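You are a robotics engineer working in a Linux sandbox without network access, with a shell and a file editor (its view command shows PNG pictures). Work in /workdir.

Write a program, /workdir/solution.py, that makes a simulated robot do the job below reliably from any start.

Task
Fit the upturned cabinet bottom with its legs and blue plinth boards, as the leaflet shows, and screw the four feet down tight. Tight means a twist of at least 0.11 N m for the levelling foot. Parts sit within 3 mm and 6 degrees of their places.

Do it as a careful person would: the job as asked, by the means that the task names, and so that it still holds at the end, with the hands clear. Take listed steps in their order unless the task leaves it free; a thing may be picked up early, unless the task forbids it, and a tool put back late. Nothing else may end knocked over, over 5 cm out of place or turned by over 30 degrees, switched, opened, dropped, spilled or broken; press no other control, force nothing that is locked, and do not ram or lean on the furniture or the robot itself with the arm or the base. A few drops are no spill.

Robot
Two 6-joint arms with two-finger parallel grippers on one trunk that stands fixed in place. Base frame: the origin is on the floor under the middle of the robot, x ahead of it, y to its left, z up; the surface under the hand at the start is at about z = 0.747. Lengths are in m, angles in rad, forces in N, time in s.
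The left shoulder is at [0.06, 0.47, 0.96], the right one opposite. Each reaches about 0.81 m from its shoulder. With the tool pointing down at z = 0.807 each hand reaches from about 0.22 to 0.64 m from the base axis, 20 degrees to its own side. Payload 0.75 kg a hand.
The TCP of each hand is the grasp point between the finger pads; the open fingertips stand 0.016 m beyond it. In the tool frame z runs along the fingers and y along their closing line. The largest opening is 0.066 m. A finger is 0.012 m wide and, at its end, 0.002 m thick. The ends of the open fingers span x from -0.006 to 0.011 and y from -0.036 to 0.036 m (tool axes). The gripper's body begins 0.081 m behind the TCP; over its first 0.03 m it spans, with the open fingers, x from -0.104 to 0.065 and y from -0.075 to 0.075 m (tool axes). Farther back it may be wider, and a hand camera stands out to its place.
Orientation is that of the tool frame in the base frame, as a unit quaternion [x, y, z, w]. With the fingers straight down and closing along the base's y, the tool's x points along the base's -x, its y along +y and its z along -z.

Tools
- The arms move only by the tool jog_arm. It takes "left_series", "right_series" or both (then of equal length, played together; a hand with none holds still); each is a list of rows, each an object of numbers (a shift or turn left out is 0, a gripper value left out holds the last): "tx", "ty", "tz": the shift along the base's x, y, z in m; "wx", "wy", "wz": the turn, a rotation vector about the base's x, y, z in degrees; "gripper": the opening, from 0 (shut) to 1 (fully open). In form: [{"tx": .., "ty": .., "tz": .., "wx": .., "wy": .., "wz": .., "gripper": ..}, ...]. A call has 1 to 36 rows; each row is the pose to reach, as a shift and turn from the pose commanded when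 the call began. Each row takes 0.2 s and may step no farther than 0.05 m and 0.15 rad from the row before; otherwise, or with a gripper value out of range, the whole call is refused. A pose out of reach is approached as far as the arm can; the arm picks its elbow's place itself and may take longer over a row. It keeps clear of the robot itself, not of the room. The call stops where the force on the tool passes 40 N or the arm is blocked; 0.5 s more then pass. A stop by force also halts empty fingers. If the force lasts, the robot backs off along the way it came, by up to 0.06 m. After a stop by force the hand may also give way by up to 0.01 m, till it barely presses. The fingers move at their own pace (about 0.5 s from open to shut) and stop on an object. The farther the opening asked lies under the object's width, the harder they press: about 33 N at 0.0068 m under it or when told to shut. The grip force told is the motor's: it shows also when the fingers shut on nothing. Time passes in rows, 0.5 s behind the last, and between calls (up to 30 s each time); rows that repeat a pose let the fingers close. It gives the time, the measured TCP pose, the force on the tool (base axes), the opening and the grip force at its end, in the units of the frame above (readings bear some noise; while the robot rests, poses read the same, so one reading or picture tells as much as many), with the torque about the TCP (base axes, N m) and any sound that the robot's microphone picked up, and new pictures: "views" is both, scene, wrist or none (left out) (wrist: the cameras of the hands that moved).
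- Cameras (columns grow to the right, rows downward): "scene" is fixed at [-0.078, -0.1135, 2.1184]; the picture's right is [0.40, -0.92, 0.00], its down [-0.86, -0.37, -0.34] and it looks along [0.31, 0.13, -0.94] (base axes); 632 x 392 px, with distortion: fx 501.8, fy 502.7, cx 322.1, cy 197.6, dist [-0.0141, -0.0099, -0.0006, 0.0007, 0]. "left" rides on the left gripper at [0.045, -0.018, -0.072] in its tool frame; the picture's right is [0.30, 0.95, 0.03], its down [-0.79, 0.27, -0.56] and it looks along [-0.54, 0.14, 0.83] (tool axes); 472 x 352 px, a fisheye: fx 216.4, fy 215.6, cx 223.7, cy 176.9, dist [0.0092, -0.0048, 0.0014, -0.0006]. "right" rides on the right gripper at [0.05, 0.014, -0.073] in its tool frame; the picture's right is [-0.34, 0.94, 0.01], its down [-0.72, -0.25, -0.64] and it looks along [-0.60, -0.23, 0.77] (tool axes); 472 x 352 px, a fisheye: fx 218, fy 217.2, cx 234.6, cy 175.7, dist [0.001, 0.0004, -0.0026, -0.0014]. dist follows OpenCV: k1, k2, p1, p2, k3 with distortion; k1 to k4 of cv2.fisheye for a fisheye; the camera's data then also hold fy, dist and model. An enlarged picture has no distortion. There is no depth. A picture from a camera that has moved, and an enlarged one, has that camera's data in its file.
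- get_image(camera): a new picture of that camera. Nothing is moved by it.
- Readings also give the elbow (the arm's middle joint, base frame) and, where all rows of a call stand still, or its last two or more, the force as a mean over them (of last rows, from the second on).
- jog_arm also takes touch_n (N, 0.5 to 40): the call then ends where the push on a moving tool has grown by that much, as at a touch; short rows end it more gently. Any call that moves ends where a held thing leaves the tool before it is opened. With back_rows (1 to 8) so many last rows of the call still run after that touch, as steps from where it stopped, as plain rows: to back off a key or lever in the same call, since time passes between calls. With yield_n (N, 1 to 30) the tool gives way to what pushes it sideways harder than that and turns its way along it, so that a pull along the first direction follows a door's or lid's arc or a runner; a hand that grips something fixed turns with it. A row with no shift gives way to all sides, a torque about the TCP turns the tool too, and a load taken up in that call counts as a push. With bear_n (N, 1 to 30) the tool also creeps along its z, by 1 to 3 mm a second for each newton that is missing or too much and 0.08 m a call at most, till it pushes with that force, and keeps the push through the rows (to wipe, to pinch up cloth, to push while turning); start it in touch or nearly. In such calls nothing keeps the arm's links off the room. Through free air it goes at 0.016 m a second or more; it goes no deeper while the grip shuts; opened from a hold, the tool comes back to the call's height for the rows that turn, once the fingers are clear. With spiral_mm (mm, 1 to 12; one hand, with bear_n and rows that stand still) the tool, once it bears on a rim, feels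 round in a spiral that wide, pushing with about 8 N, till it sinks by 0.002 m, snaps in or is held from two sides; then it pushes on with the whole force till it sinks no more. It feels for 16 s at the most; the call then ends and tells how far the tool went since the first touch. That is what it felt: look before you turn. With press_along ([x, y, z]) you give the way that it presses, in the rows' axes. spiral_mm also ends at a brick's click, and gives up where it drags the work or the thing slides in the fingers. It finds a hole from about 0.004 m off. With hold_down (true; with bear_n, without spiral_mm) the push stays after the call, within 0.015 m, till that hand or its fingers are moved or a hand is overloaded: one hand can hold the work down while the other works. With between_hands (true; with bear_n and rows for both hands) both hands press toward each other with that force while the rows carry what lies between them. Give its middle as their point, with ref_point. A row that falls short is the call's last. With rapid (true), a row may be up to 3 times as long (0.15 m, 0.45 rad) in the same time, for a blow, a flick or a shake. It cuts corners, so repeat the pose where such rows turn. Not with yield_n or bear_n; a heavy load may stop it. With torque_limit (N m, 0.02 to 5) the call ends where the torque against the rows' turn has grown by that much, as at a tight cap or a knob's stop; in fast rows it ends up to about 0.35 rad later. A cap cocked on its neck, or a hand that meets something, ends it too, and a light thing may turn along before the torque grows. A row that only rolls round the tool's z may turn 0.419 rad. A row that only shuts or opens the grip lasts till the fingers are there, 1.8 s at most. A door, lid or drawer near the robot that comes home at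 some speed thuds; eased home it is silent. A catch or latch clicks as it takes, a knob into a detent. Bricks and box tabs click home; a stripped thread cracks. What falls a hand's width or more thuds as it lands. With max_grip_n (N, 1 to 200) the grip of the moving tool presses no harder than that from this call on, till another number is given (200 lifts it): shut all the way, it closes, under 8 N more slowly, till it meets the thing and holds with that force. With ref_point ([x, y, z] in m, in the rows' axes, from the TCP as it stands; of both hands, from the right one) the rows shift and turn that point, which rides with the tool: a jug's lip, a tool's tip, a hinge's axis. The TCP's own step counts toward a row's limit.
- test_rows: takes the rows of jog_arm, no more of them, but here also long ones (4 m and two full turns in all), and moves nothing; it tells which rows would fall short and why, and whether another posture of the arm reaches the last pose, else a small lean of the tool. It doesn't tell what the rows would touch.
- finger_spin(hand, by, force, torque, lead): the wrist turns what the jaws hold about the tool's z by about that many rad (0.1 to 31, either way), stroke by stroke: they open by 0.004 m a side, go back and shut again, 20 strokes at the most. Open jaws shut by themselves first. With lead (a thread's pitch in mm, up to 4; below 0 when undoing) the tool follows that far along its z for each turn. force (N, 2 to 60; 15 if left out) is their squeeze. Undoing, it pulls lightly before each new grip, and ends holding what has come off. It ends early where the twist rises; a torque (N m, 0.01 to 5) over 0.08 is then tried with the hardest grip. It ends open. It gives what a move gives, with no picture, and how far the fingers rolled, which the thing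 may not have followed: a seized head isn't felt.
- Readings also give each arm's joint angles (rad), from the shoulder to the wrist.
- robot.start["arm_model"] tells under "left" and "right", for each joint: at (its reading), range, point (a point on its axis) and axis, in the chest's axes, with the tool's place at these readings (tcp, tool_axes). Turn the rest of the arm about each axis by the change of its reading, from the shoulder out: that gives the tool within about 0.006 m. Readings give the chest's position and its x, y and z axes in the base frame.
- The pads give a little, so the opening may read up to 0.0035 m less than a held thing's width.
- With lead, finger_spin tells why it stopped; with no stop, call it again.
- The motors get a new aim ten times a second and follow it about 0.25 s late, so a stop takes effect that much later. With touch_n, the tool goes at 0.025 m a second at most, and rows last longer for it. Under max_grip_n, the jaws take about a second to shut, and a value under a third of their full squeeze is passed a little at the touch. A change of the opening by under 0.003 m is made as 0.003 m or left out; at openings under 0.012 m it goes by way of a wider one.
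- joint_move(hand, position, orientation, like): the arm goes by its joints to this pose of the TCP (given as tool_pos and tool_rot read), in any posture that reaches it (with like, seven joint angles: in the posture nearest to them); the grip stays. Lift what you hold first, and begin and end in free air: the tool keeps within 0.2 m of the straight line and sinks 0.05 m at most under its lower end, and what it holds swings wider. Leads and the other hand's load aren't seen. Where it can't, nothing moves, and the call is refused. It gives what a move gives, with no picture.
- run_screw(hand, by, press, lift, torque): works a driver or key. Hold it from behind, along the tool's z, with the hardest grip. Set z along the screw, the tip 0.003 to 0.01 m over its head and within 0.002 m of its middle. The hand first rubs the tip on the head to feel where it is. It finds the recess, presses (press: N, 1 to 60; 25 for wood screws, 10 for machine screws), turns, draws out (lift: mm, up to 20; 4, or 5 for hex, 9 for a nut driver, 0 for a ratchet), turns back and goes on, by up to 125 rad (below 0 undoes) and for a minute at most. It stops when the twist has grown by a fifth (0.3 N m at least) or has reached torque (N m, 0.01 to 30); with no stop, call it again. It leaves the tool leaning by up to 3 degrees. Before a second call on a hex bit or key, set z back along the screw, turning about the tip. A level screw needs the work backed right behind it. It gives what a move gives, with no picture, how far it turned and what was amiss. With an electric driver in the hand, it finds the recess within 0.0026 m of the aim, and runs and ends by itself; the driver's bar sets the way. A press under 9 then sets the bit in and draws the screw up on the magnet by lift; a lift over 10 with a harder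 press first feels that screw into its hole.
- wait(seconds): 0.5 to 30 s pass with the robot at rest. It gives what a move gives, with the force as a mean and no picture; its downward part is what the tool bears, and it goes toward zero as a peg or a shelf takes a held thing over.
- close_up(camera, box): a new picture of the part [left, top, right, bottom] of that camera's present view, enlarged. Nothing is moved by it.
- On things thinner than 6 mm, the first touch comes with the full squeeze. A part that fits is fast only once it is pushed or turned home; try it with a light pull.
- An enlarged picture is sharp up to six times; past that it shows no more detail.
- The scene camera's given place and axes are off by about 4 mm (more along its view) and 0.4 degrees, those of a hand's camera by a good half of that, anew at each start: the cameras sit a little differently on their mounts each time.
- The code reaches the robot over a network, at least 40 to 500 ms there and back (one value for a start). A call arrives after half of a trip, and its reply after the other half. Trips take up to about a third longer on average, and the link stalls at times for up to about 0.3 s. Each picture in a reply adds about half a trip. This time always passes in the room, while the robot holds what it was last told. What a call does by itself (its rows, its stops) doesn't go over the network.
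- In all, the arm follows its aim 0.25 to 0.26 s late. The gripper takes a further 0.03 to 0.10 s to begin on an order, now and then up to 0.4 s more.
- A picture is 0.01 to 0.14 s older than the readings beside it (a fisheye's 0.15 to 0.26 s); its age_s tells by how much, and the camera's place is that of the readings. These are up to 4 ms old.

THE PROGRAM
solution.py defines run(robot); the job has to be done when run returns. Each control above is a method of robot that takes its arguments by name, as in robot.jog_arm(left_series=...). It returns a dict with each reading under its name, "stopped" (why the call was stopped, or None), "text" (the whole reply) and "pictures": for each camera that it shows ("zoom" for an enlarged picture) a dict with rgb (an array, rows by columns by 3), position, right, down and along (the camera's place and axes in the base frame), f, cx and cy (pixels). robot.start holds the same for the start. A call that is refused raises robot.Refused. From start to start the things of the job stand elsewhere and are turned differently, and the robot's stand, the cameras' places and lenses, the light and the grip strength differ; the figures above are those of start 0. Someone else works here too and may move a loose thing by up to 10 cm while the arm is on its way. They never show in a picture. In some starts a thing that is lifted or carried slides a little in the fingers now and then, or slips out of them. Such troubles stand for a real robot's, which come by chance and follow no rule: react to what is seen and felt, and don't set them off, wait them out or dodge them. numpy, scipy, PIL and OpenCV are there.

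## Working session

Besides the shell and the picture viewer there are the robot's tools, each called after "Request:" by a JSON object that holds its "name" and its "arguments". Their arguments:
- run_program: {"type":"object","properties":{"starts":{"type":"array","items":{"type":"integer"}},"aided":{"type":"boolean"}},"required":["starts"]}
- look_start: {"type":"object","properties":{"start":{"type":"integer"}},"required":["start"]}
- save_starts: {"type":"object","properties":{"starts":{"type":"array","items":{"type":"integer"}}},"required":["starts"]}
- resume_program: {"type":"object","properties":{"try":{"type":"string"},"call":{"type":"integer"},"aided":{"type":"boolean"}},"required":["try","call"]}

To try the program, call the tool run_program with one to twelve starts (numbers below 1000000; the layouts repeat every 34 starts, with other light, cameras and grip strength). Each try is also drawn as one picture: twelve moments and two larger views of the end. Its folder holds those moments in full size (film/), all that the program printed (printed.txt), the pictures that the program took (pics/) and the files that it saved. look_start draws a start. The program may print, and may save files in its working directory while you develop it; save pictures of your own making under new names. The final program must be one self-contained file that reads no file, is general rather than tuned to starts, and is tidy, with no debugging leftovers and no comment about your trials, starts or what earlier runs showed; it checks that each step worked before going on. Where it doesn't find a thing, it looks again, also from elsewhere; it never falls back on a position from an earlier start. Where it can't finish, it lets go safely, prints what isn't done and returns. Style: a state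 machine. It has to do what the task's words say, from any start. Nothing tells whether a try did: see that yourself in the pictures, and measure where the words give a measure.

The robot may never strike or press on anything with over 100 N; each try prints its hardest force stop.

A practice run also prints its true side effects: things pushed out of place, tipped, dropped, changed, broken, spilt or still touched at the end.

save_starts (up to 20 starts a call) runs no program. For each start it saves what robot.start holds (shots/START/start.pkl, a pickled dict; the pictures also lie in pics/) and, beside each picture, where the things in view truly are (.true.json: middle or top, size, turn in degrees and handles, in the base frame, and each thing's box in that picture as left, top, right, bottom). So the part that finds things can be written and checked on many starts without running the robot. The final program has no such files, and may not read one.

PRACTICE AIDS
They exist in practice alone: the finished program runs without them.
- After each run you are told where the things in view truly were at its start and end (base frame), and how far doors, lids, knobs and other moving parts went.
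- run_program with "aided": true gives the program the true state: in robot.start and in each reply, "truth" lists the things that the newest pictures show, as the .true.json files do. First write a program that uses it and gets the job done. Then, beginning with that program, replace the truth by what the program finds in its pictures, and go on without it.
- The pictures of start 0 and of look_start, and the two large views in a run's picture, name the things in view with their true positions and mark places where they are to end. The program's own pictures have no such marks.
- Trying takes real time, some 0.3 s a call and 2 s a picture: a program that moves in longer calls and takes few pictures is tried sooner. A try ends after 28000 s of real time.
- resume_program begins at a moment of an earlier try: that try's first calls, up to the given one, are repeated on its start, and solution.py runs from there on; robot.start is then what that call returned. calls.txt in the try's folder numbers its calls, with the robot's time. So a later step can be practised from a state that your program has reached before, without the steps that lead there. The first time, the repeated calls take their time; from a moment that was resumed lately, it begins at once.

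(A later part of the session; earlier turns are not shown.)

```bash
cd /workdir; cat src/c_vision.py src/d_kin.py
```

```text
# ---------------------------------------------------------------- pictures and model fitting

class View:
    """A picture with its camera. T is the camera's pose; blind masks what is of no use."""

    def __init__(self, picture):
        self.rgb = picture['rgb']
        u, _, vt = np.linalg.svd(np.array([picture['right'], picture['down'], picture['along']], float).T)
        self.T = pose(u @ vt, picture['position'])
        self.focal = np.array([picture['f'], picture.get('fy', picture['f'])], float)
        self.centre = np.array([picture['cx'], picture['cy']], float)
        self.fisheye = picture.get('model') == 'fisheye'
        self.dist = picture.get('dist')
        self.size = np.array(self.rgb.shape[1::-1])
        self.tone = cv2.GaussianBlur(self.rgb.astype(np.float32), (0, 0), 0.7)
        self.blind = np.zeros(self.rgb.shape[:2], bool)
        self.riders = Solids()

    @property
    def eye(self):
        return self.T[:3, 3]

    @property
    def fingers(self):
        return self.riders.moved(self.T)

    def shade(self, riders):
        """Notes the solids that ride with the camera, and the rim of a fisheye's picture."""
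        self.riders = riders
        if self.fisheye:
            v, u = np.indices(self.blind.shape)
            self.blind = np.hypot(u - self.size[0] / 2, v - self.size[1] / 2) > 222

    def hidden_by(self, solids):
        """The mask of the pixels that these solids cover."""
        uv = np.stack(np.indices(self.size[::-1] // 4)[::-1], -1) * 4 + 1.5
        mask = solids.hide(self.eye, self.eye + self.rays(uv.reshape(-1, 2))).reshape(uv.shape[:2])
        return cv2.resize(mask.astype(np.float32), tuple(self.size)) > 0.25

    def _distort(self, xy):
        if self.dist is None:
            return xy
        r2 = (xy ** 2).sum(-1, keepdims=True)
        if self.fisheye:
            return xy * np.polyval(np.r_[self.dist[::-1], 1], r2)
        k1, k2, p1, p2, k3 = self.dist
        r2 = np.minimum(r2, 1.5)
        swapped = xy[..., ::-1]
        return (xy * np.polyval([k3, k2, k1, 1], r2) + 2 * xy * swapped * [p1, p2]
                + (r2 + 2 * xy ** 2) * [p2, p1])

    def project(self, points):
        p = (points - self.eye) @ self.T[:3, :3]
        if self.fisheye:
            r = norm(p[..., :2]) + 1e-12
            xy = p[..., :2] * (np.minimum(np.arctan2(r, p[..., 2]), 1.7) / r)[..., None]
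        else:
            xy = p[..., :2] / np.maximum(p[..., 2:], 1e-4)
        return self.centre + self.focal * self._distort(xy)

    def rays(self, uv):
        seen = (np.asarray(uv, float) - self.centre) / self.focal
        xy = seen
        for _ in range(6):
            xy = xy + seen - self._distort(xy)
        r = norm(xy)[..., None] + 1e-12
        d = (xy * np.sin(r) / r, np.cos(r)) if self.fisheye else (xy, np.ones_like(r))
        return unit(np.concatenate(d, -1)) @ self.T[:3, :3].T

    def on_level(self, uv, z):
        d = self.rays(uv)
        return self.eye + d * ((z - self.eye[2]) / np.minimum(d[..., 2], -1e-3))[..., None]

    def pixel_size(self, point):
        return norm(point - self.eye) / self.focal[0]

    def usable(self, uv, margin=2):
        inside = ((uv >= margin) & (uv <= self.size - 1 - margin)).all(-1)
        ij = np.clip(np.rint(uv), 0, self.size - 1).astype(int)
        return inside & ~self.blind[ij[..., 1], ij[..., 0]]

    def cells(self, uv):
        """Rows and columns in a map of the picture that has a border of one cell."""
        ij = (np.clip(np.rint(uv), -1, self.size) + 1).astype(int)
        return ij[..., 1], ij[..., 0]

    def sample(self, image, uv):
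        grid = uv.reshape(len(uv), -1, 2).astype(np.float32)
        found = cv2.remap(image, grid, None, cv2.INTER_LINEAR, borderMode=cv2.BORDER_REPLICATE)
        return found.reshape(uv.shape[:-1] + image.shape[2:])


def seen_edges(shape, T, eye, others=Solids()):
    """Indices of the edge points that face the eye and that nothing hides."""
    e = shape.edges
    sight = unit(at(inv(T), eye) - e[:, :3])
    a, b = (sight * e[:, 6:9]).sum(1), (sight * e[:, 9:12]).sum(1)
    across = abs((sight * e[:, 3:6]).sum(1)) < 0.97
    index = np.flatnonzero(across & np.where(e[:, 12] > 0, a * b < 0, np.maximum(a, b) > 0.05))
    lifted = apply(T, e[index, :3] + 0.3 * MM * (e[index, 6:9] + e[index, 9:12]))
    return index[~(shape.solids.moved(T) + others).hide(eye, lifted)]


def seen_faces(shape, T, eye, others=Solids()):
    f = shape.faces
    index = np.flatnonzero((unit(at(inv(T), eye) - f[:, :3]) * f[:, 3:6]).sum(1) > 0.2)
    lifted = apply(T, f[index, :3] + 0.3 * MM * f[index, 3:6])
    return index[~(shape.solids.moved(T) + others).hide(eye, lifted)]


def edge_lines(view, edges, T):
    """World points, pixels and unit tangents in the picture of edge rows."""
    points = apply(T, edges[..., :3])
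    uv = view.project(points)
    ahead = view.project(points + 1e-4 * edges[..., 3:6] @ np.swapaxes(T[..., :3, :3], -1, -2))
    return points, uv, unit(ahead - uv)


def nearest_edges(view, uv, tangent, reach):
    """How far along its normal each point has an edge of the picture, and how clear that is."""
    normal = tangent[:, ::-1] * [-1, 1]
    count = int(np.ceil(reach)) + 2
    steps = np.arange(-count, count + 1)
    grid = (uv[:, None, None] + normal[:, None, None] * steps[:, None, None]
            + tangent[:, None, None] * np.array([-3, -1.5, 0, 1.5, 3])[:, None])
    tones = view.sample(view.tone, grid)
    across = norm((tones[:, 2:] - tones[:, :-2]).mean(2))
    along = norm(tones[:, 1:-1, 3] - tones[:, 1:-1, 1]) * 2 / 3
    contrast = (np.maximum(across - along, 0) / (tones[:, 1:-1].mean((2, 3)) + 20))[:, 1:-1]
    clear = contrast ** 2 / (contrast ** 2 + 0.06 ** 2)
    left, mid, right = across[:, :-2], across[:, 1:-1], across[:, 2:]
    offset = steps[2:-2] + np.clip((right - left) / (2 * np.maximum(2 * mid - left - right, 1e-6)), -0.5, 0.5)
    clear = clear * (mid >= left) * (mid > right)
    best = (clear * (1 + contrast) * np.exp(-(offset / reach) ** 2)).argmax(1)[:, None]
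    return normal, np.take_along_axis(offset, best, 1)[:, 0], np.take_along_axis(clear, best, 1)[:, 0]


class Fit:
    """A fitted pose with the share of its edges that the pictures bear out."""

    def __init__(self, T, score=0.0, count=0, information=np.zeros((6, 6))):
        self.T, self.score, self.count, self.information = T, score, count, information

    def noise(self):
        return np.linalg.inv(self.information + 100 * np.eye(6)) / 2 + covariance(0.1 * MM, 3e-4)


def refine(shape, T, views, spread, others=Solids(), reaches=(6, 4, 3, 2, 1.5, 1.5), prior=None):
    """Gauss-Newton fit of a shape's edges; spread is the prior pose's covariance about its middle."""
    prior = T if prior is None else prior
    stiffness = np.linalg.inv(spread)
    middle = shape.middle
    score, count, H = 0.0, 0, stiffness
    for step, reach in enumerate(reaches):
        if step % 3 == 0:
            seen = [shape.edges[seen_edges(shape, T, v.eye, others + v.fingers)] for v in views]
        pivot = at(T, middle)
        rows = []
        for view, edges in zip(views, seen):
            points, uv, tangent = edge_lines(view, edges, T)
            ok = view.usable(uv)
            if ok.sum() < 3:
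                continue
            points, uv = points[ok], uv[ok]
            normal, offset, clear = nearest_edges(view, uv, tangent[ok], reach)
            slope = ((view.project(points[:, None] + 1e-5 * np.eye(3)) - uv[:, None]) * normal[:, None]).sum(2) / 1e-5
            rows.append(np.c_[slope, np.cross(points - pivot, slope), offset, clear])
        if not rows:
            return Fit(T)
        rows = np.vstack(rows)
        J, offset, clear = rows[:, :6], rows[:, 6], rows[:, 7]
        pull = stiffness @ gap(T, prior, pivot)
        delta = np.zeros(6)
        for width in (reach / 2, reach / 3, reach / 3):
            weight = clear / (1 + ((offset - J @ delta) / width) ** 2) ** 2 / (1 + width ** 2) / 4
            H = J.T @ (J * weight[:, None]) + stiffness
            delta = np.linalg.solve(H, J.T @ (weight * offset) + pull)
        T = nudge(T, delta, pivot)
        score, count = np.mean(clear * np.exp(-0.5 * (offset - J @ delta) ** 2)), len(rows)
    return Fit(T, score, count, H - stiffness)


def edge_maps(view, tolerance):
    """For eight directions: how clear an edge running that way is near each pixel."""
    cache = view.__dict__.setdefault('maps', {})
    if tolerance not in cache:
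        gx, gy = (cv2.Sobel(np.log(view.tone + 20), cv2.CV_32F, i, 1 - i, scale=0.25) for i in (1, 0))
        xx, xy, yy = (cv2.GaussianBlur((a * b).sum(2), (0, 0), 1.0) for a, b in ((gx, gx), (gx, gy), (gy, gy)))
        power = np.hypot(xx - yy, 2 * xy)
        direction = np.arctan2(2 * xy, xx - yy) / 2 + np.pi / 2
        clear = power / (power + 0.07 ** 2)
        kernel = cv2.getStructuringElement(cv2.MORPH_ELLIPSE, (2 * tolerance + 1,) * 2)
        maps = []
        for i in range(8):
            fit = (clear * np.exp(-(wrap(direction - i * np.pi / 8, np.pi) / 0.35) ** 2)).astype(np.float32)
            fit = cv2.GaussianBlur(cv2.dilate(fit, kernel), (0, 0), 0.3 + tolerance / 2)
            maps.append(np.where(view.blind, np.float32(0.25), fit))
        cache[tolerance] = np.pad(np.stack(maps, -1), ((1, 1), (1, 1), (0, 0)), constant_values=0.25)
    return cache[tolerance]


def edge_votes(view, edges, poses, tolerance):
    """For each pose: the response of the edge maps under each edge point, and its cell."""
    _, uv, tangent = edge_lines(view, edges, poses)
    cells = view.cells(uv)
    return edge_maps(view, tolerance)[cells + (np.rint(heading(tangent) * 8 / np.pi).astype(int) % 8,)], cells


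def thin(rows, count, exactly=False):
    return rows[np.linspace(0, len(rows) - 1, count if exactly else min(count, len(rows))).astype(int)]


def search(shape, T, views, spread, others=Solids(), tries=4000, keep=6):
    """The best fit of a shape among poses scattered round T."""
    rng = np.random.default_rng(0)
    root = np.linalg.cholesky(spread)
    pivot = at(T, shape.middle)
    seen = [thin(shape.edges[seen_edges(shape, T, v.eye, others + v.fingers)], 90) for v in views]
    used = [(v, e) for v, e in zip(views, seen) if len(e) > 3]
    if not used:
        return Fit(T)
    steps = rng.normal(size=(tries, 6))
    for tolerance, scatter in ((5, 0.25), (3, 0.1), (2, 0)):
        poses = nudge(T, steps @ root.T, pivot)
        votes = np.concatenate([sum(edge_votes(v, e, poses[i:i + 4000], tolerance)[0].sum(1) for v, e in used)
                                for i in range(0, len(poses), 4000)]) / sum(len(e) for _, e in used)
        order = np.argsort(0.004 * (steps ** 2).sum(1) - votes)
        if scatter:
            steps = np.repeat(steps[order[:60]], 25, 0)
            steps = steps + scatter * rng.normal(size=steps.shape)
    marks = thin(shape.edges[:, :3], 12)
    starts, shown = [T], []
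    for candidate in poses[order[:400]]:
        uv = views[0].project(apply(candidate, marks))
        if len(starts) <= keep and all(norm(uv - other).mean() > 3 for other in shown):
            starts.append(candidate)
            shown.append(uv)
    fits = [refine(shape, start, views, spread, others, prior=T) for start in starts]
    return max(fits, key=lambda f: f.score - 0.004 * norm(np.linalg.solve(root, gap(T, f.T, pivot))) ** 2)


# ---------------------------------------------------------------- the arms' kinematics

class Chain:
    """One arm. Its angles are heading, shoulder lift, elbow bend, forearm roll, wrist bend and spin."""

    SOFTNESS = np.array([3.2, 3.2, 2.4, 14, 9.5, 14]) * 1e-3

    def __init__(self, model, chest):
        points = np.array(model['point']) + chest
        self.shoulder = points[1]
        self.upper = norm(points[3] - points[1])
        self.fore = norm(points[5] - points[3])
        self.hand = norm(np.array(model['tcp']) + chest - points[5])
        self.reach = self.upper + self.fore - 6 * MM
        self.low = np.array([-2.6, -0.6, 0.0, -1.9, 0.3, -2.95])
        self.high = np.array([2.6, 2.6, 2.6, 1.9, 2.1, 2.95])

    def wrist(self, T):
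        return T[..., :3, 3] - self.hand * T[..., :3, 2]

    def angles(self, T):
        """Inverse kinematics with the elbow up; a pose out of reach gets the stretched arm."""
        w = self.wrist(T) - self.shoulder
        a, b = self.upper, self.fore
        d = np.clip(norm(w), 0.05, a + b - 1e-6)
        head = heading(w)
        bend = np.arccos((d * d - a * a - b * b) / (2 * a * b))
        lift = np.arctan2(w[..., 2], norm(w[..., :2])) + np.arctan2(b * np.sin(bend), a + b * np.cos(bend))
        forearm = rot(head[..., None] * Z) @ rot((bend - lift)[..., None] * Y)
        M = np.swapaxes(forearm, -1, -2) @ T[..., :3, :3]
        pitch = np.arccos(np.clip(M[..., 0, 2], -1, 1))
        roll = np.arctan2(M[..., 1, 2], -M[..., 2, 2])
        spin = np.arctan2(M[..., 0, 1], -M[..., 0, 0])
        return np.stack([head, lift, bend, roll, pitch, spin], -1)

    def links(self, q):
        """The frames at the six joints, their axes, and the tool's pose."""
        q = np.asarray(q, float)
        frames, axes = [], []
        T = shift(self.shoulder)
        for i, (length, axis) in enumerate(((0, Z), (0, -Y), (self.upper, Y), (self.fore, X), (0, Y), (0, X))):
            T = T @ shift(length * X) @ turn(q[..., i, None] * axis)
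            frames.append(T)
            axes.append(T[..., :3, :3] @ axis)
        return np.stack(frames, -3), np.stack(axes, -2), T @ shift(self.hand * X) @ turn(np.pi / 2 * Y)

    def tool(self, q):
        return self.links(q)[2]

    def sag(self, q):
        """How far the arm's own weight pulls each joint from its command."""
        frames, axes, T = self.links(q)
        joints = frames[..., :3, 3]
        masses = ((0.8, 1, (joints[..., 1, :] + joints[..., 2, :]) / 2),
                  (0.6, 2, (joints[..., 2, :] + joints[..., 3, :]) / 2),
                  (0.9, 5, at(T, (-0.01, 0, -0.11))))
        torque = sum(mass * (np.arange(6) <= last) * (np.cross(p[..., None, :] - joints, -9.8 * Z) * axes).sum(-1)
                     for mass, last, p in masses)
        return torque * self.SOFTNESS

    def levers(self, T, point):
        """How a point of the tool moves with each joint."""
        frames, axes, T = self.links(self.angles(T))
        return np.cross(axes, at(T, point) - frames[:, :3, 3])

    def slack(self, T):
        """How far, in metres of reach, a pose lies inside what the arm can do."""
        q = self.angles(T)
        limits = 0.2 * np.minimum(q - self.low, self.high - q)[..., [0, 1, 3, 4, 5]].min(-1)
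        distance = norm(self.wrist(T) - self.shoulder)
        return np.minimum(np.minimum(self.reach - distance, distance - 0.2), limits)


SLIDE = covariance([15 * MM, 15 * MM, MM], [0.004, 0.004, 0.05])


class Calibration:
    """Kalman filter for what lies between an arm's readings and the world that the cameras see.

    The state holds the joints' offsets, the pose of the stand, that of the camera on its
    bracket, and a remainder that only lasts while the arm stays where it is."""

    LASTING = np.r_[0.025, 0.015, 0.015, 0.045, 0.045, 0.04, [7 * MM] * 3, [0.007] * 3, [2 * MM] * 3, [0.005] * 3]
    PASSING = np.array([1.5, 1.5, 2.0, 4.0, 4.0, 5.0]) * 1e-3
    PIVOT = np.array([0.45, 0.1, 0.78])

    def __init__(self, chain, mount):
        self.chain, self.mount = chain, mount
        self.reset()

    def reset(self):
        self.state = np.zeros(24)
        self.spread = np.diag(np.r_[self.LASTING, self.PASSING] ** 2)

    def tool(self, reading, state=None):
        x = self.state if state is None else state
        q = self.chain.angles(reading)
        T = self.chain.tool(q + x[..., :6] + x[..., 18:]) @ inv(self.chain.tool(q)) @ reading
        return nudge(T, x[..., 6:12], self.PIVOT)

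    def bracket(self, state=None):
        return nudge(self.mount, (self.state if state is None else state)[..., 12:18])

    def camera(self, reading, state=None):
        return self.tool(reading, state) @ self.bracket(state)

    def reading_for(self, T, rounds=4):
        reading = T
        for _ in range(rounds):
            reading = reading @ inv(self.tool(reading)) @ T
        return reading

    def moved(self, joint_change):
        keep = np.r_[np.ones(18), np.full(6, np.exp(-norm(joint_change) / 0.5 - 0.02))]
        self.state = self.state * keep
        self.spread = self.spread * np.outer(keep, keep)
        self.spread[18:, 18:] += np.diag(self.PASSING ** 2 * (1 - keep[18:] ** 2))

    def loosen(self):
        """Allows for the kit having slid on the table."""
        self.spread[6:12, 6:12] += SLIDE

    def slope(self, reading, pivot):
        cameras = self.camera(reading, self.state + 1e-5 * np.eye(24))
        return gap(self.camera(reading), cameras, pivot).T / 1e-5

    def doubt(self, reading, pivot):
        """The covariance of where the camera sees a thing at the pivot."""
        H = self.slope(reading, pivot)
        return H @ self.spread @ H.T

    def update(self, reading, camera, noise, pivot):
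        """Takes in a measured pose of the camera; gives the surprise in standard deviations."""
        start = self.state
        for _ in range(3):
            H = self.slope(reading, pivot)
            expected = H @ self.spread @ H.T + noise
            gain = self.spread @ H.T @ np.linalg.inv(expected)
            surprise = gap(self.camera(reading), camera, pivot) + H @ (self.state - start)
            self.state = start + gain @ surprise
        self.spread = (np.eye(24) - gain @ H) @ self.spread
        self.spread = (self.spread + self.spread.T) / 2
        return np.linalg.solve(np.linalg.cholesky(expected), surprise)
```

```bash
cd /workdir; cat src/e_arm.py src/f_plan.py
```

```text
# ---------------------------------------------------------------- one arm with its gripper and camera

FULL_OPEN = 0.066
DOWN = np.diag([-1.0, 1.0, -1.0])
DEAD_BAND = np.array([4.5, 11.5, 7.0, 2.3, 1.0, 6.0]) * 1e-3


def finger_section(z):
    """Lowest x, highest x and thickness of a finger at this place along the tool."""
    s = (16 * MM - z) / (76 * MM)
    return -(2 + 11 * s) * MM, (11 + 19 * s) * MM, (2.5 + 27 * s) * MM


def finger_solids(width):
    solids = Solids()
    ends = np.array([16, 10, 3, -5, -15, -27, -42, -60]) * MM
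    for z1, z0 in zip(ends, ends[1:]):
        x0, x1, thick = finger_section(z0)
        for side in (-1, 1):
            solids += Solids.box((x0, side * (width / 2 + (16 * MM - z1) / 12), z0),
                                 (x1, side * (width / 2 + thick), z1 + MM))
    for side in (-1, 1):
        solids += Solids.box((-15 * MM, side * (width / 2 + 2 * MM), -81 * MM), (15 * MM, side * 75 * MM, -57 * MM))
    return solids


class Arm:
    """Moves one hand to poses given in the world that the cameras see."""

    def __init__(self, robot, side):
        self.robot, self.side, self.other = robot, side, None
        start = robot.start
        self.chain = Chain(start['arm_model'][side], np.array(start['chest position']))
        self.play, self.load, self.held = np.zeros(6), 0.0, None
        self.reading = self._read(start)
        self.calibration = Calibration(self.chain, inv(self.reading) @ View(start['pictures'][side]).T)
        self._absorb(start)
        self.command = self._command(self.chain.angles(self.reading), self.play)
        self.lens = self._view(start['pictures'][side])

    def _read(self, reply):
        return pose(Rotation.from_quat(reply[self.side + '_tool_rot']).as_matrix(), reply[self.side + '_tool_pos'])

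    def _absorb(self, reply):
        before, self.reading = self.reading, self._read(reply)
        self.calibration.moved(self.chain.angles(self.reading) - self.chain.angles(before))
        self.clock, self.width = reply['clock'], reply[self.side + '_gripper_width']
        self.force = np.array(reply[self.side + '_force'])
        self.torque = np.array(reply[self.side + '_torque'])

    @property
    def T(self):
        return self.calibration.tool(self.reading)

    @property
    def camera(self):
        return self.calibration.camera(self.reading)

    def slack(self, T):
        return self.chain.slack(self.calibration.reading_for(T))

    def _command(self, q, play):
        return self.chain.tool(q + play - self.chain.sag(q))

    def jog(self, steps, width=None, **options):
        """Plays rows given as steps from the present command, and keeps track of that command."""
        rows = [dict(zip(('tx', 'ty', 'tz', 'wx', 'wy', 'wz'), map(float, np.r_[s[:3], s[3:] / DEG]))) for s in steps]
        if width is not None:
            rows[0]['gripper'] = float(np.clip(width / FULL_OPEN, 0, 1))
        reply = self.robot.jog_arm(**{self.side + '_series': rows}, **options)
        self._absorb(reply)
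        self.command = nudge(self.command, np.asarray(steps[-1], float))
        if reply['stopped']:
            self.other._absorb(reply)
            for arm in (self, self.other):
                arm.command, arm.load = arm._command(arm.chain.angles(arm.reading), arm.play / 2), 0.0
        return reply

    def follow(self, joints, width=None, free=True, **options):
        """Moves through these joint readings, making up for the joints' friction and sag."""
        plays = [self.play]
        for change in np.diff(np.r_[[self.chain.angles(self.reading)], joints], axis=0):
            plays.append(np.clip(plays[-1] + 8 * change, -DEAD_BAND, DEAD_BAND))
        path = [self.command]
        for command in self._command(joints, np.array(plays[1:])):
            last, step = path[-1], gap(path[-1], command)
            n = int(np.ceil(max(norm(step[:3]) / 0.048, norm(step[3:]) / 0.145, 0.1)))
            path += [nudge(last, step * i / n) for i in range(1, n + 1)]
        for i in range(1, len(path), 36):
            reply = self.jog(gap(self.command, np.array(path[i:i + 36])), width, **options)
            if reply['stopped']:
                return reply
        self.play = plays[-1]
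        if free:
            error = gap(self.chain.tool(joints[-1]), self.reading)
            self.command = nudge(self.command, (0.7 if norm(error[:3]) < 4 * MM else 0.9) * error)
        return reply

    def joints(self, T):
        return self.chain.angles(self.calibration.reading_for(T))

    def straight(self, T, pace, start=None):
        """The joint readings along a straight line to a pose, at so much a row."""
        here = self.T if start is None else start
        step = gap(here, T)
        n = int(np.ceil(max(norm(step[:3]) / pace, norm(step[3:]) / min(0.12, 8 * pace), 0.1)))
        return self.joints(nudge(here, np.outer(np.arange(1, n + 1) / n, step)))

    def swing(self, T, riders, level, width=None):
        """Goes to a pose by the joints, keeping these points of the tool over a level on the way."""
        def raised(poses):
            return shift(np.maximum(level - apply(poses, riders)[..., 2].min(-1), 0)[..., None] * Z) @ poses
        here = self.T
        a, b = self.joints(raised(here)), self.joints(raised(T))
        n = int(abs(b - a) @ [17, 17, 12, 6, 6, 7] / 1.3) + 1
        across = self.calibration.tool(self.chain.tool(a + np.outer(np.arange(1, n + 1) / n, b - a)))
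        return self.follow(np.r_[self.straight(raised(here), 0.02), self.joints(raised(across)),
                                 self.straight(T, 0.02, raised(T))], width)

    def vantage(self, target, distance, yaw):
        """A pose from which the camera has the target in the part of its picture that the fingers leave free."""
        mount = self.calibration.mount
        outward = rot(heading(target - self.chain.shoulder) * Z) @ -Y
        R = rot(np.outer(np.arange(0, 61, 5) * DEG, outward)) @ rot(yaw * Z) @ DOWN
        poses = pose(R, target - R @ at(mount, distance * unit(np.array([0, -0.33, 1]))))
        return poses[np.minimum(self.slack(poses), 0.015).argmax()]

    def line(self, T, pace=0.02, width=None, **options):
        return self.follow(self.straight(T, pace), width, **options)

    def poise(self, T, way=-Z, point=(0, 0, 0), within=1.2 * MM, tries=3):
        """Comes to a pose with every joint already turning as it will along the way beyond.

        Tells how far this point of the tool then lies beside its line."""
        q = self.joints(T)
        onward = self.joints(shift(5 * MM * way) @ T) - q
        run_up = onward + np.where(onward < -2e-4, -1, 1) * (0.4 * DEAD_BAND + 0.003)
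        for _ in range(tries):
            lead_in = self.straight(self.chain.tool(q - run_up) @ inv(self.chain.tool(q)) @ T, 0.015)[:-1]
            if self.follow(np.r_[lead_in, q - np.outer([1, 1, 0.6, 0.3, 0, 0], run_up)])['stopped']:
                return np.inf
            error = gap(self.T, T, at(self.T, point))
            beside = norm(np.cross(error[:3], way))
            if beside < within and abs(error[:3] @ way) < 2.5 * within and norm(error[3:]) < 0.7 * DEG:
                break
        return beside

    def push(self, T, point, force, beyond=4 * MM, step=5 * MM, way=-Z):
        """Goes along the way toward a pose, pressing harder where it is held up, up to this force.

        Each joint is led by what the force bends it, so that nothing is shoved sideways.
        Tells how far the point of the tool stays short."""
        levers = self.chain.levers(T, point) @ way
        bend = levers * self.chain.SOFTNESS
        stiffness = 1 / (levers @ bend)

        def short():
            return (at(T, point) - at(self.T, point)) @ way
        for _ in range(40):
            before = short()
            stride = min(step, (force - self.load) / stiffness + MM, before + beyond + MM)
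            if self.load >= force or before < -beyond:
                break
            q = self.joints(shift((stride / 2 - before) * way) @ T) + bend * (self.load + stiffness * stride / 2)
            if self.follow(np.array([q, q]), free=False)['stopped']:
                break
            self.load = max(0.0, self.load + stiffness * (stride - before + short()))
        return short()

    def relax(self):
        """Stops pressing, and stays where it is."""
        self.play, self.load = np.zeros(6), 0.0
        step = gap(self.command, self._command(self.chain.angles(self.reading), self.play))
        self.jog(np.outer([0.33, 0.67, 1], step))

    def grip(self, width, **options):
        return self.jog(np.zeros((2, 6)), width, **options)

    @property
    def carried(self):
        """The pose of the part in the hand; held is that pose as the camera sees it."""
        return self.camera @ self.held

    def tool_for(self, T):
        return T @ inv(self.held) @ inv(self.calibration.bracket())

    def _view(self, picture):
        view = View(picture)
        view.arm = self
        view.reading = self.reading = view.T @ inv(self.calibration.mount)
        view.shade(finger_solids(self.width).moved(inv(self.calibration.bracket())))
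        view.T = self.camera
        return view

    def look(self):
        self.lens = self._view(self.robot.get_image(camera=self.side)['pictures'][self.side])
        return self.lens

    def zoom(self, points, margin=12):
        """An enlarged picture that holds these points."""
        self.lens.T = self.camera
        uv = np.clip(self.lens.project(points), 0, self.lens.size)
        half = np.clip((uv.max(0) - uv.min(0)).max() / 2 + margin, 60, 172)
        middle = np.clip((uv.max(0) + uv.min(0)) / 2, half, self.lens.size - half)
        box = [int(c) for c in np.r_[middle - half, middle + half]]
        return self._view(self.robot.close_up(camera=self.side, box=box)['pictures']['zoom'])


# ---------------------------------------------------------------- room to move, grasps and regrasps

STROKE_STEP = 5 * DEG


class Terrain:
    """A map of heights that tells how far points are from whatever stands on the table."""

    CELL = 1.5 * MM
    CORNER = np.array([0.05, -0.75])
    RADII = np.array([0, 1, 2, 3, 4, 6, 8, 11]) * CELL

    def __init__(self, solids, ground):
        self.height = np.full((620, 1100), ground, np.float32)
        for T, half, is_round in zip(solids.T, solids.half, solids.is_round):
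            extent = abs(T[:2, :3]) @ half
            low, high = self._cells(T[:2, 3] - extent), self._cells(T[:2, 3] + extent) + 1
            window = self.height[low[0]:high[0], low[1]:high[1]]
            xy = (np.stack(np.indices(window.shape), -1) + low) * self.CELL + self.CORNER
            p, up = (xy - T[:2, 3]) @ T[:2, :3], np.where(abs(T[2, :3]) < 1e-6, 1e-6, T[2, :3])
            a, b = (-half - 0.3 * MM - p) / up, (half + 0.3 * MM - p) / up
            top = np.maximum(a, b).min(-1)
            hit = np.minimum(a, b).max(-1) < top
            if is_round and abs(up[2]) > 0.98:
                hit &= norm(p[..., :2]) < half[0] + MM
            np.maximum(window, np.where(hit, top + T[2, 3], 0), out=window, casting='unsafe')
        sizes = np.rint(2 * self.RADII / self.CELL).astype(int) + 1
        self.grown = np.stack([cv2.dilate(self.height, cv2.getStructuringElement(cv2.MORPH_ELLIPSE, (n, n)))
                               for n in sizes], -1)

    def _cells(self, xy):
        return np.clip(np.rint((xy - self.CORNER) / self.CELL).astype(int), 0, np.array(self.height.shape) - 1)

    def heights(self, points):
        ij = self._cells(points[..., :2])
        return self.grown[ij[..., 0], ij[..., 1]]

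    def clearance(self, points):
        above = points[..., 2:].astype(np.float32) - self.heights(points)
        beside = np.sqrt((np.maximum(above, 0) ** 2 + self.RADII.astype(np.float32) ** 2).min(-1))
        return np.where(above[..., 0] < 0, above[..., 0], beside)


def hand_points(width):
    """Points on the fingers and the gripper's body, and the room that each of them needs."""
    points = []
    for z in np.array([16, 10, 3, -5, -14, -24, -35, -47, -60, -75]) * MM:
        x0, x1, thick = finger_section(max(z, -60 * MM))
        points += [(x, side * (width / 2 + y), z) for x in (x0, (x0 + x1) / 2, x1)
                   for y in (0, thick) for side in (-1, 1)]
    for x0, x1, y, z0, z1 in np.array([(-35, 35, 75, -111, -81), (-104, -35, 35, -150, -81),
                                       (35, 68, 33, -111, -59), (-38, 38, 38, -230, -150)]) * MM:
        xs, ys = (np.linspace(a, b, int((b - a) / 0.017) + 2) for a, b in ((x0, x1), (-y, y)))
        points += [(a, b, z1) for a in xs for b in ys]
        points += [(a, b, z0) for a in (x0, x1) for b in (-y, 0, y)]
    points = np.array(points)
    return points, np.interp(-points[:, 2], [-0.016, 0.03, 0.07], [1.0 * MM, 2.0 * MM, 5 * MM])


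def way_in(T):
    """The steepest way down that lies in the plane of the finger pads."""
    return unit(T[2, 1] * T[:3, 1] - Z)


class Grasps:
    """The ways to hold one kind of part: the tool's poses in the part's frame, and their costs."""

    def __init__(self, kind, shape, k):
        d, pad = DIM, np.array([1, 0, 12] if kind == 'foot' else [4, 0, 7]) * MM
        if kind == 'socket':
            width, axes, spots = 2 * d['cup'], (X, Y), [((0, 0, 17.5), 0)]
        elif kind == 'leg':
            width, axes, spots = 2 * d['leg'], (X, Y), [((0, 0, 54), 0), ((0, 0, 38), 0.5), ((0, 0, 17), 0.8)]
        elif kind == 'foot':
            width, spots = 2 * d['foot_r'], [((0, 0, 5.5), 0)]
            axes = [rot(i * np.pi / 12 * Z) @ X for i in range(12)]
        else:
            offsets = (0, 15, 30) if kind == 'short' else (0, 20, 40, 75, 105)
            width, axes = 2 * d['board'], (Y,)
            spots = [((s * x, 0, 53), (x / 45) ** 2) for x in offsets for s in ((-1, 1) if x else (1,))]
        self.width = width * k * MM
        self.opening = min(self.width + 16 * MM, FULL_OPEN)
        poses, costs = [], []
        leans = np.arange(-180, 180, 7.5) if kind in ('socket', 'leg', 'foot') else np.arange(-60, 61, 7.5)
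        for (spot, cost), axis, side, lean in itertools.product(spots, axes, (-1, 1), leans):
            R = np.c_[np.cross(side * axis, -Z), side * axis, -Z] @ rot(lean * DEG * Y)
            poses.append(pose(R, np.array(spot) * k * MM - R @ pad))
            costs.append(cost)
        poses = np.array(poses)
        clear = shape.solids.distance(apply(poses, hand_points(self.width + 3 * MM)[0])).min(1) > 0.5 * MM
        self.poses, self.costs = poses[clear], np.array(costs)[clear]


def pose_costs(arm, tools, terrain, opening, rise=0.05):
    """How awkward it is for an arm to bring its open hand to each of these poses from so far above."""
    shape, tools = tools.shape[:-2], tools.reshape(-1, 4, 4)
    costs = np.full(len(tools), np.inf)
    lean = np.arccos(np.clip(-tools[:, 2, 2], -1, 1))
    index = np.flatnonzero((lean < 62 * DEG) & (abs(tools[:, 2, 1]) < 0.8)
                           & (norm(arm.chain.wrist(tools) - arm.chain.shoulder) < arm.chain.reach + 0.03))
    if not len(index):
        return costs.reshape(shape)
    readings = arm.calibration.reading_for(tools[index], rounds=1)
    slack = np.minimum(arm.chain.slack(readings), arm.chain.slack(shift(rise * Z) @ readings) + 3 * MM)
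    spin = arm.chain.angles(readings)[:, 5]
    index, spin, slack = index[slack > 0], spin[slack > 0], slack[slack > 0]
    points, needs = hand_points(opening)
    room = np.concatenate([np.zeros(0)] + [(terrain.clearance(apply(tools[index[i:i + 2000]], points)) - needs).min(1)
                                           for i in range(0, len(index), 2000)])
    costs[index] = np.where(room < 0, np.inf, (lean[index] / (30 * DEG)) ** 2 + 0.03 * spin ** 2
                            + 2 * np.maximum(1 - room / (4 * MM), 0) ** 2 + 2 * np.maximum(1 - slack / 0.015, 0) ** 2)
    return costs.reshape(shape)


class Move:
    """One arm takes a part with this grasp and puts it at the goal; final tells a place from a stop on the way."""

    def __init__(self, cost, arm, grasp, goal, final):
        self.cost, self.arm, self.grasp, self.goal, self.final = cost, arm, grasp, goal, final


def cost_table(arms, grasps, poses, terrain, opening, rise=0.05):
    """A row of costs for each pose of a part, with a column for each arm and grasp."""
    tools = poses[:, None] @ grasps.poses
    return np.hstack([pose_costs(arm, tools, terrain, opening, rise) + grasps.costs / 2 for arm in arms])


def plan_move(arms, grasps, start, goals, ends, stops=(), between=None, tolls=None):
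    """The first move of the cheapest way to one of the goals, if need be by way of stops.

    start, ends and between are the cost tables of the part's present pose, the goals and the stops."""
    poses, onward = goals, 1.5 * ends
    if len(stops):
        remaining = np.full(len(between), np.inf)
        for _ in range(3):
            by_grasp = np.minimum(onward.min(0), (between + remaining[:, None]).min(0))
            remaining = (between + by_grasp).min(1) + tolls
        poses, onward = np.r_[goals, stops], np.r_[onward, between + remaining[:, None]]
    i, j = np.unravel_index((onward + start).argmin(), onward.shape)
    count = len(grasps.poses)
    return Move(onward[i, j] + start[j], arms[j // count], grasps.poses[j % count], poses[i], i < len(goals))


def longest_stroke(arm, axis, T, terrain, opening):
    """The longest clockwise sweep that the hand at pose T can make about an upright axis, as its poses."""
    tools = nudge(T, np.outer(np.arange(72) * -STROKE_STEP, np.r_[0, 0, 0, Z]), axis)
    good = np.isfinite(pose_costs(arm, tools, terrain, opening, 0.02)) & (arm.slack(tools) > 5 * MM)
    q = arm.joints(tools)
    linked = good & np.roll(good, 1) & (abs(q - np.roll(q, 1, 0)).max(1) < 0.3)
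    lengths = [np.r_[np.roll(linked, -1 - i), False].argmin() for i in range(72)]
    return np.roll(tools, -np.argmax(lengths), 0)[:max(lengths) + 1]


def resting_places(kind, shape, P, k, terrain, lying):
    """Free places on the kit board where a part can be put down, and the cost of using each."""
    flat = [(np.eye(3), 0.0 if kind != 'socket' else 3.0)]
    if lying and kind in ('leg', 'foot'):
        flat.append((rot(np.pi / 2 * X), 1.0))
    yaws = np.arange(0, 360, 30) * DEG
    spots = [(x, y) for x in range(-360, 361, 16) for y in (-120, -60, -20, 0, 20, 60, 114, 145, 176)]
    points = thin(shape.points, 120)
    poses, costs = [], []
    for (R, cost), level in itertools.product(flat, (0, MAT_Z)):
        turned = shape.points @ R.T
        low = turned[:, 2].min()
        sole = thin(shape.points[turned[:, 2] < low + 2.5 * MM], 16)
        centre = (turned.min(0) + turned.max(0)) / 2 * [1, 1, 0] + low * Z
        local = pose(t=np.c_[spots, np.full(len(spots), level)] * k * MM)[:, None] @ turn(np.outer(yaws, Z))
        T = (P @ local @ pose(R, -centre)).reshape(-1, 4, 4)
        ground = (T @ np.r_[sole[0], 1])[:, 2, None]
        body = apply(T, points)
        free = (terrain.heights(body)[..., 4] < np.maximum(body[..., 2] - 4 * MM, ground + 3 * MM)).all(1)
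        borne = (terrain.heights(apply(T, sole * 1.3))[..., 0] > ground - 3 * MM).all(1)
        poses.append(T[free & borne])
        costs.append(np.full(len(poses[-1]), cost))
    if kind == 'socket':
        T = np.array([P @ pose(rot(yaw * Z), np.array([x, 145, -4]) * k * MM)
                      for x in range(-120, 121, 15) for yaw in (0, np.pi)])
        free = (terrain.heights(apply(T, points))[..., 4] < T[:, 2, 3, None] + 3 * MM).all(1)
        poses.append(T[free])
        costs.append(np.zeros(free.sum()))
    poses, costs = np.concatenate(poses), np.concatenate(costs)
    index = np.argsort(norm(poses[:, :2, 3] - [0.33, 0]) + np.random.default_rng(0).uniform(0, 0.25, len(poses))
                       + 0.02 * costs)[:160]
    return poses[index], costs[index] + 3.0
```

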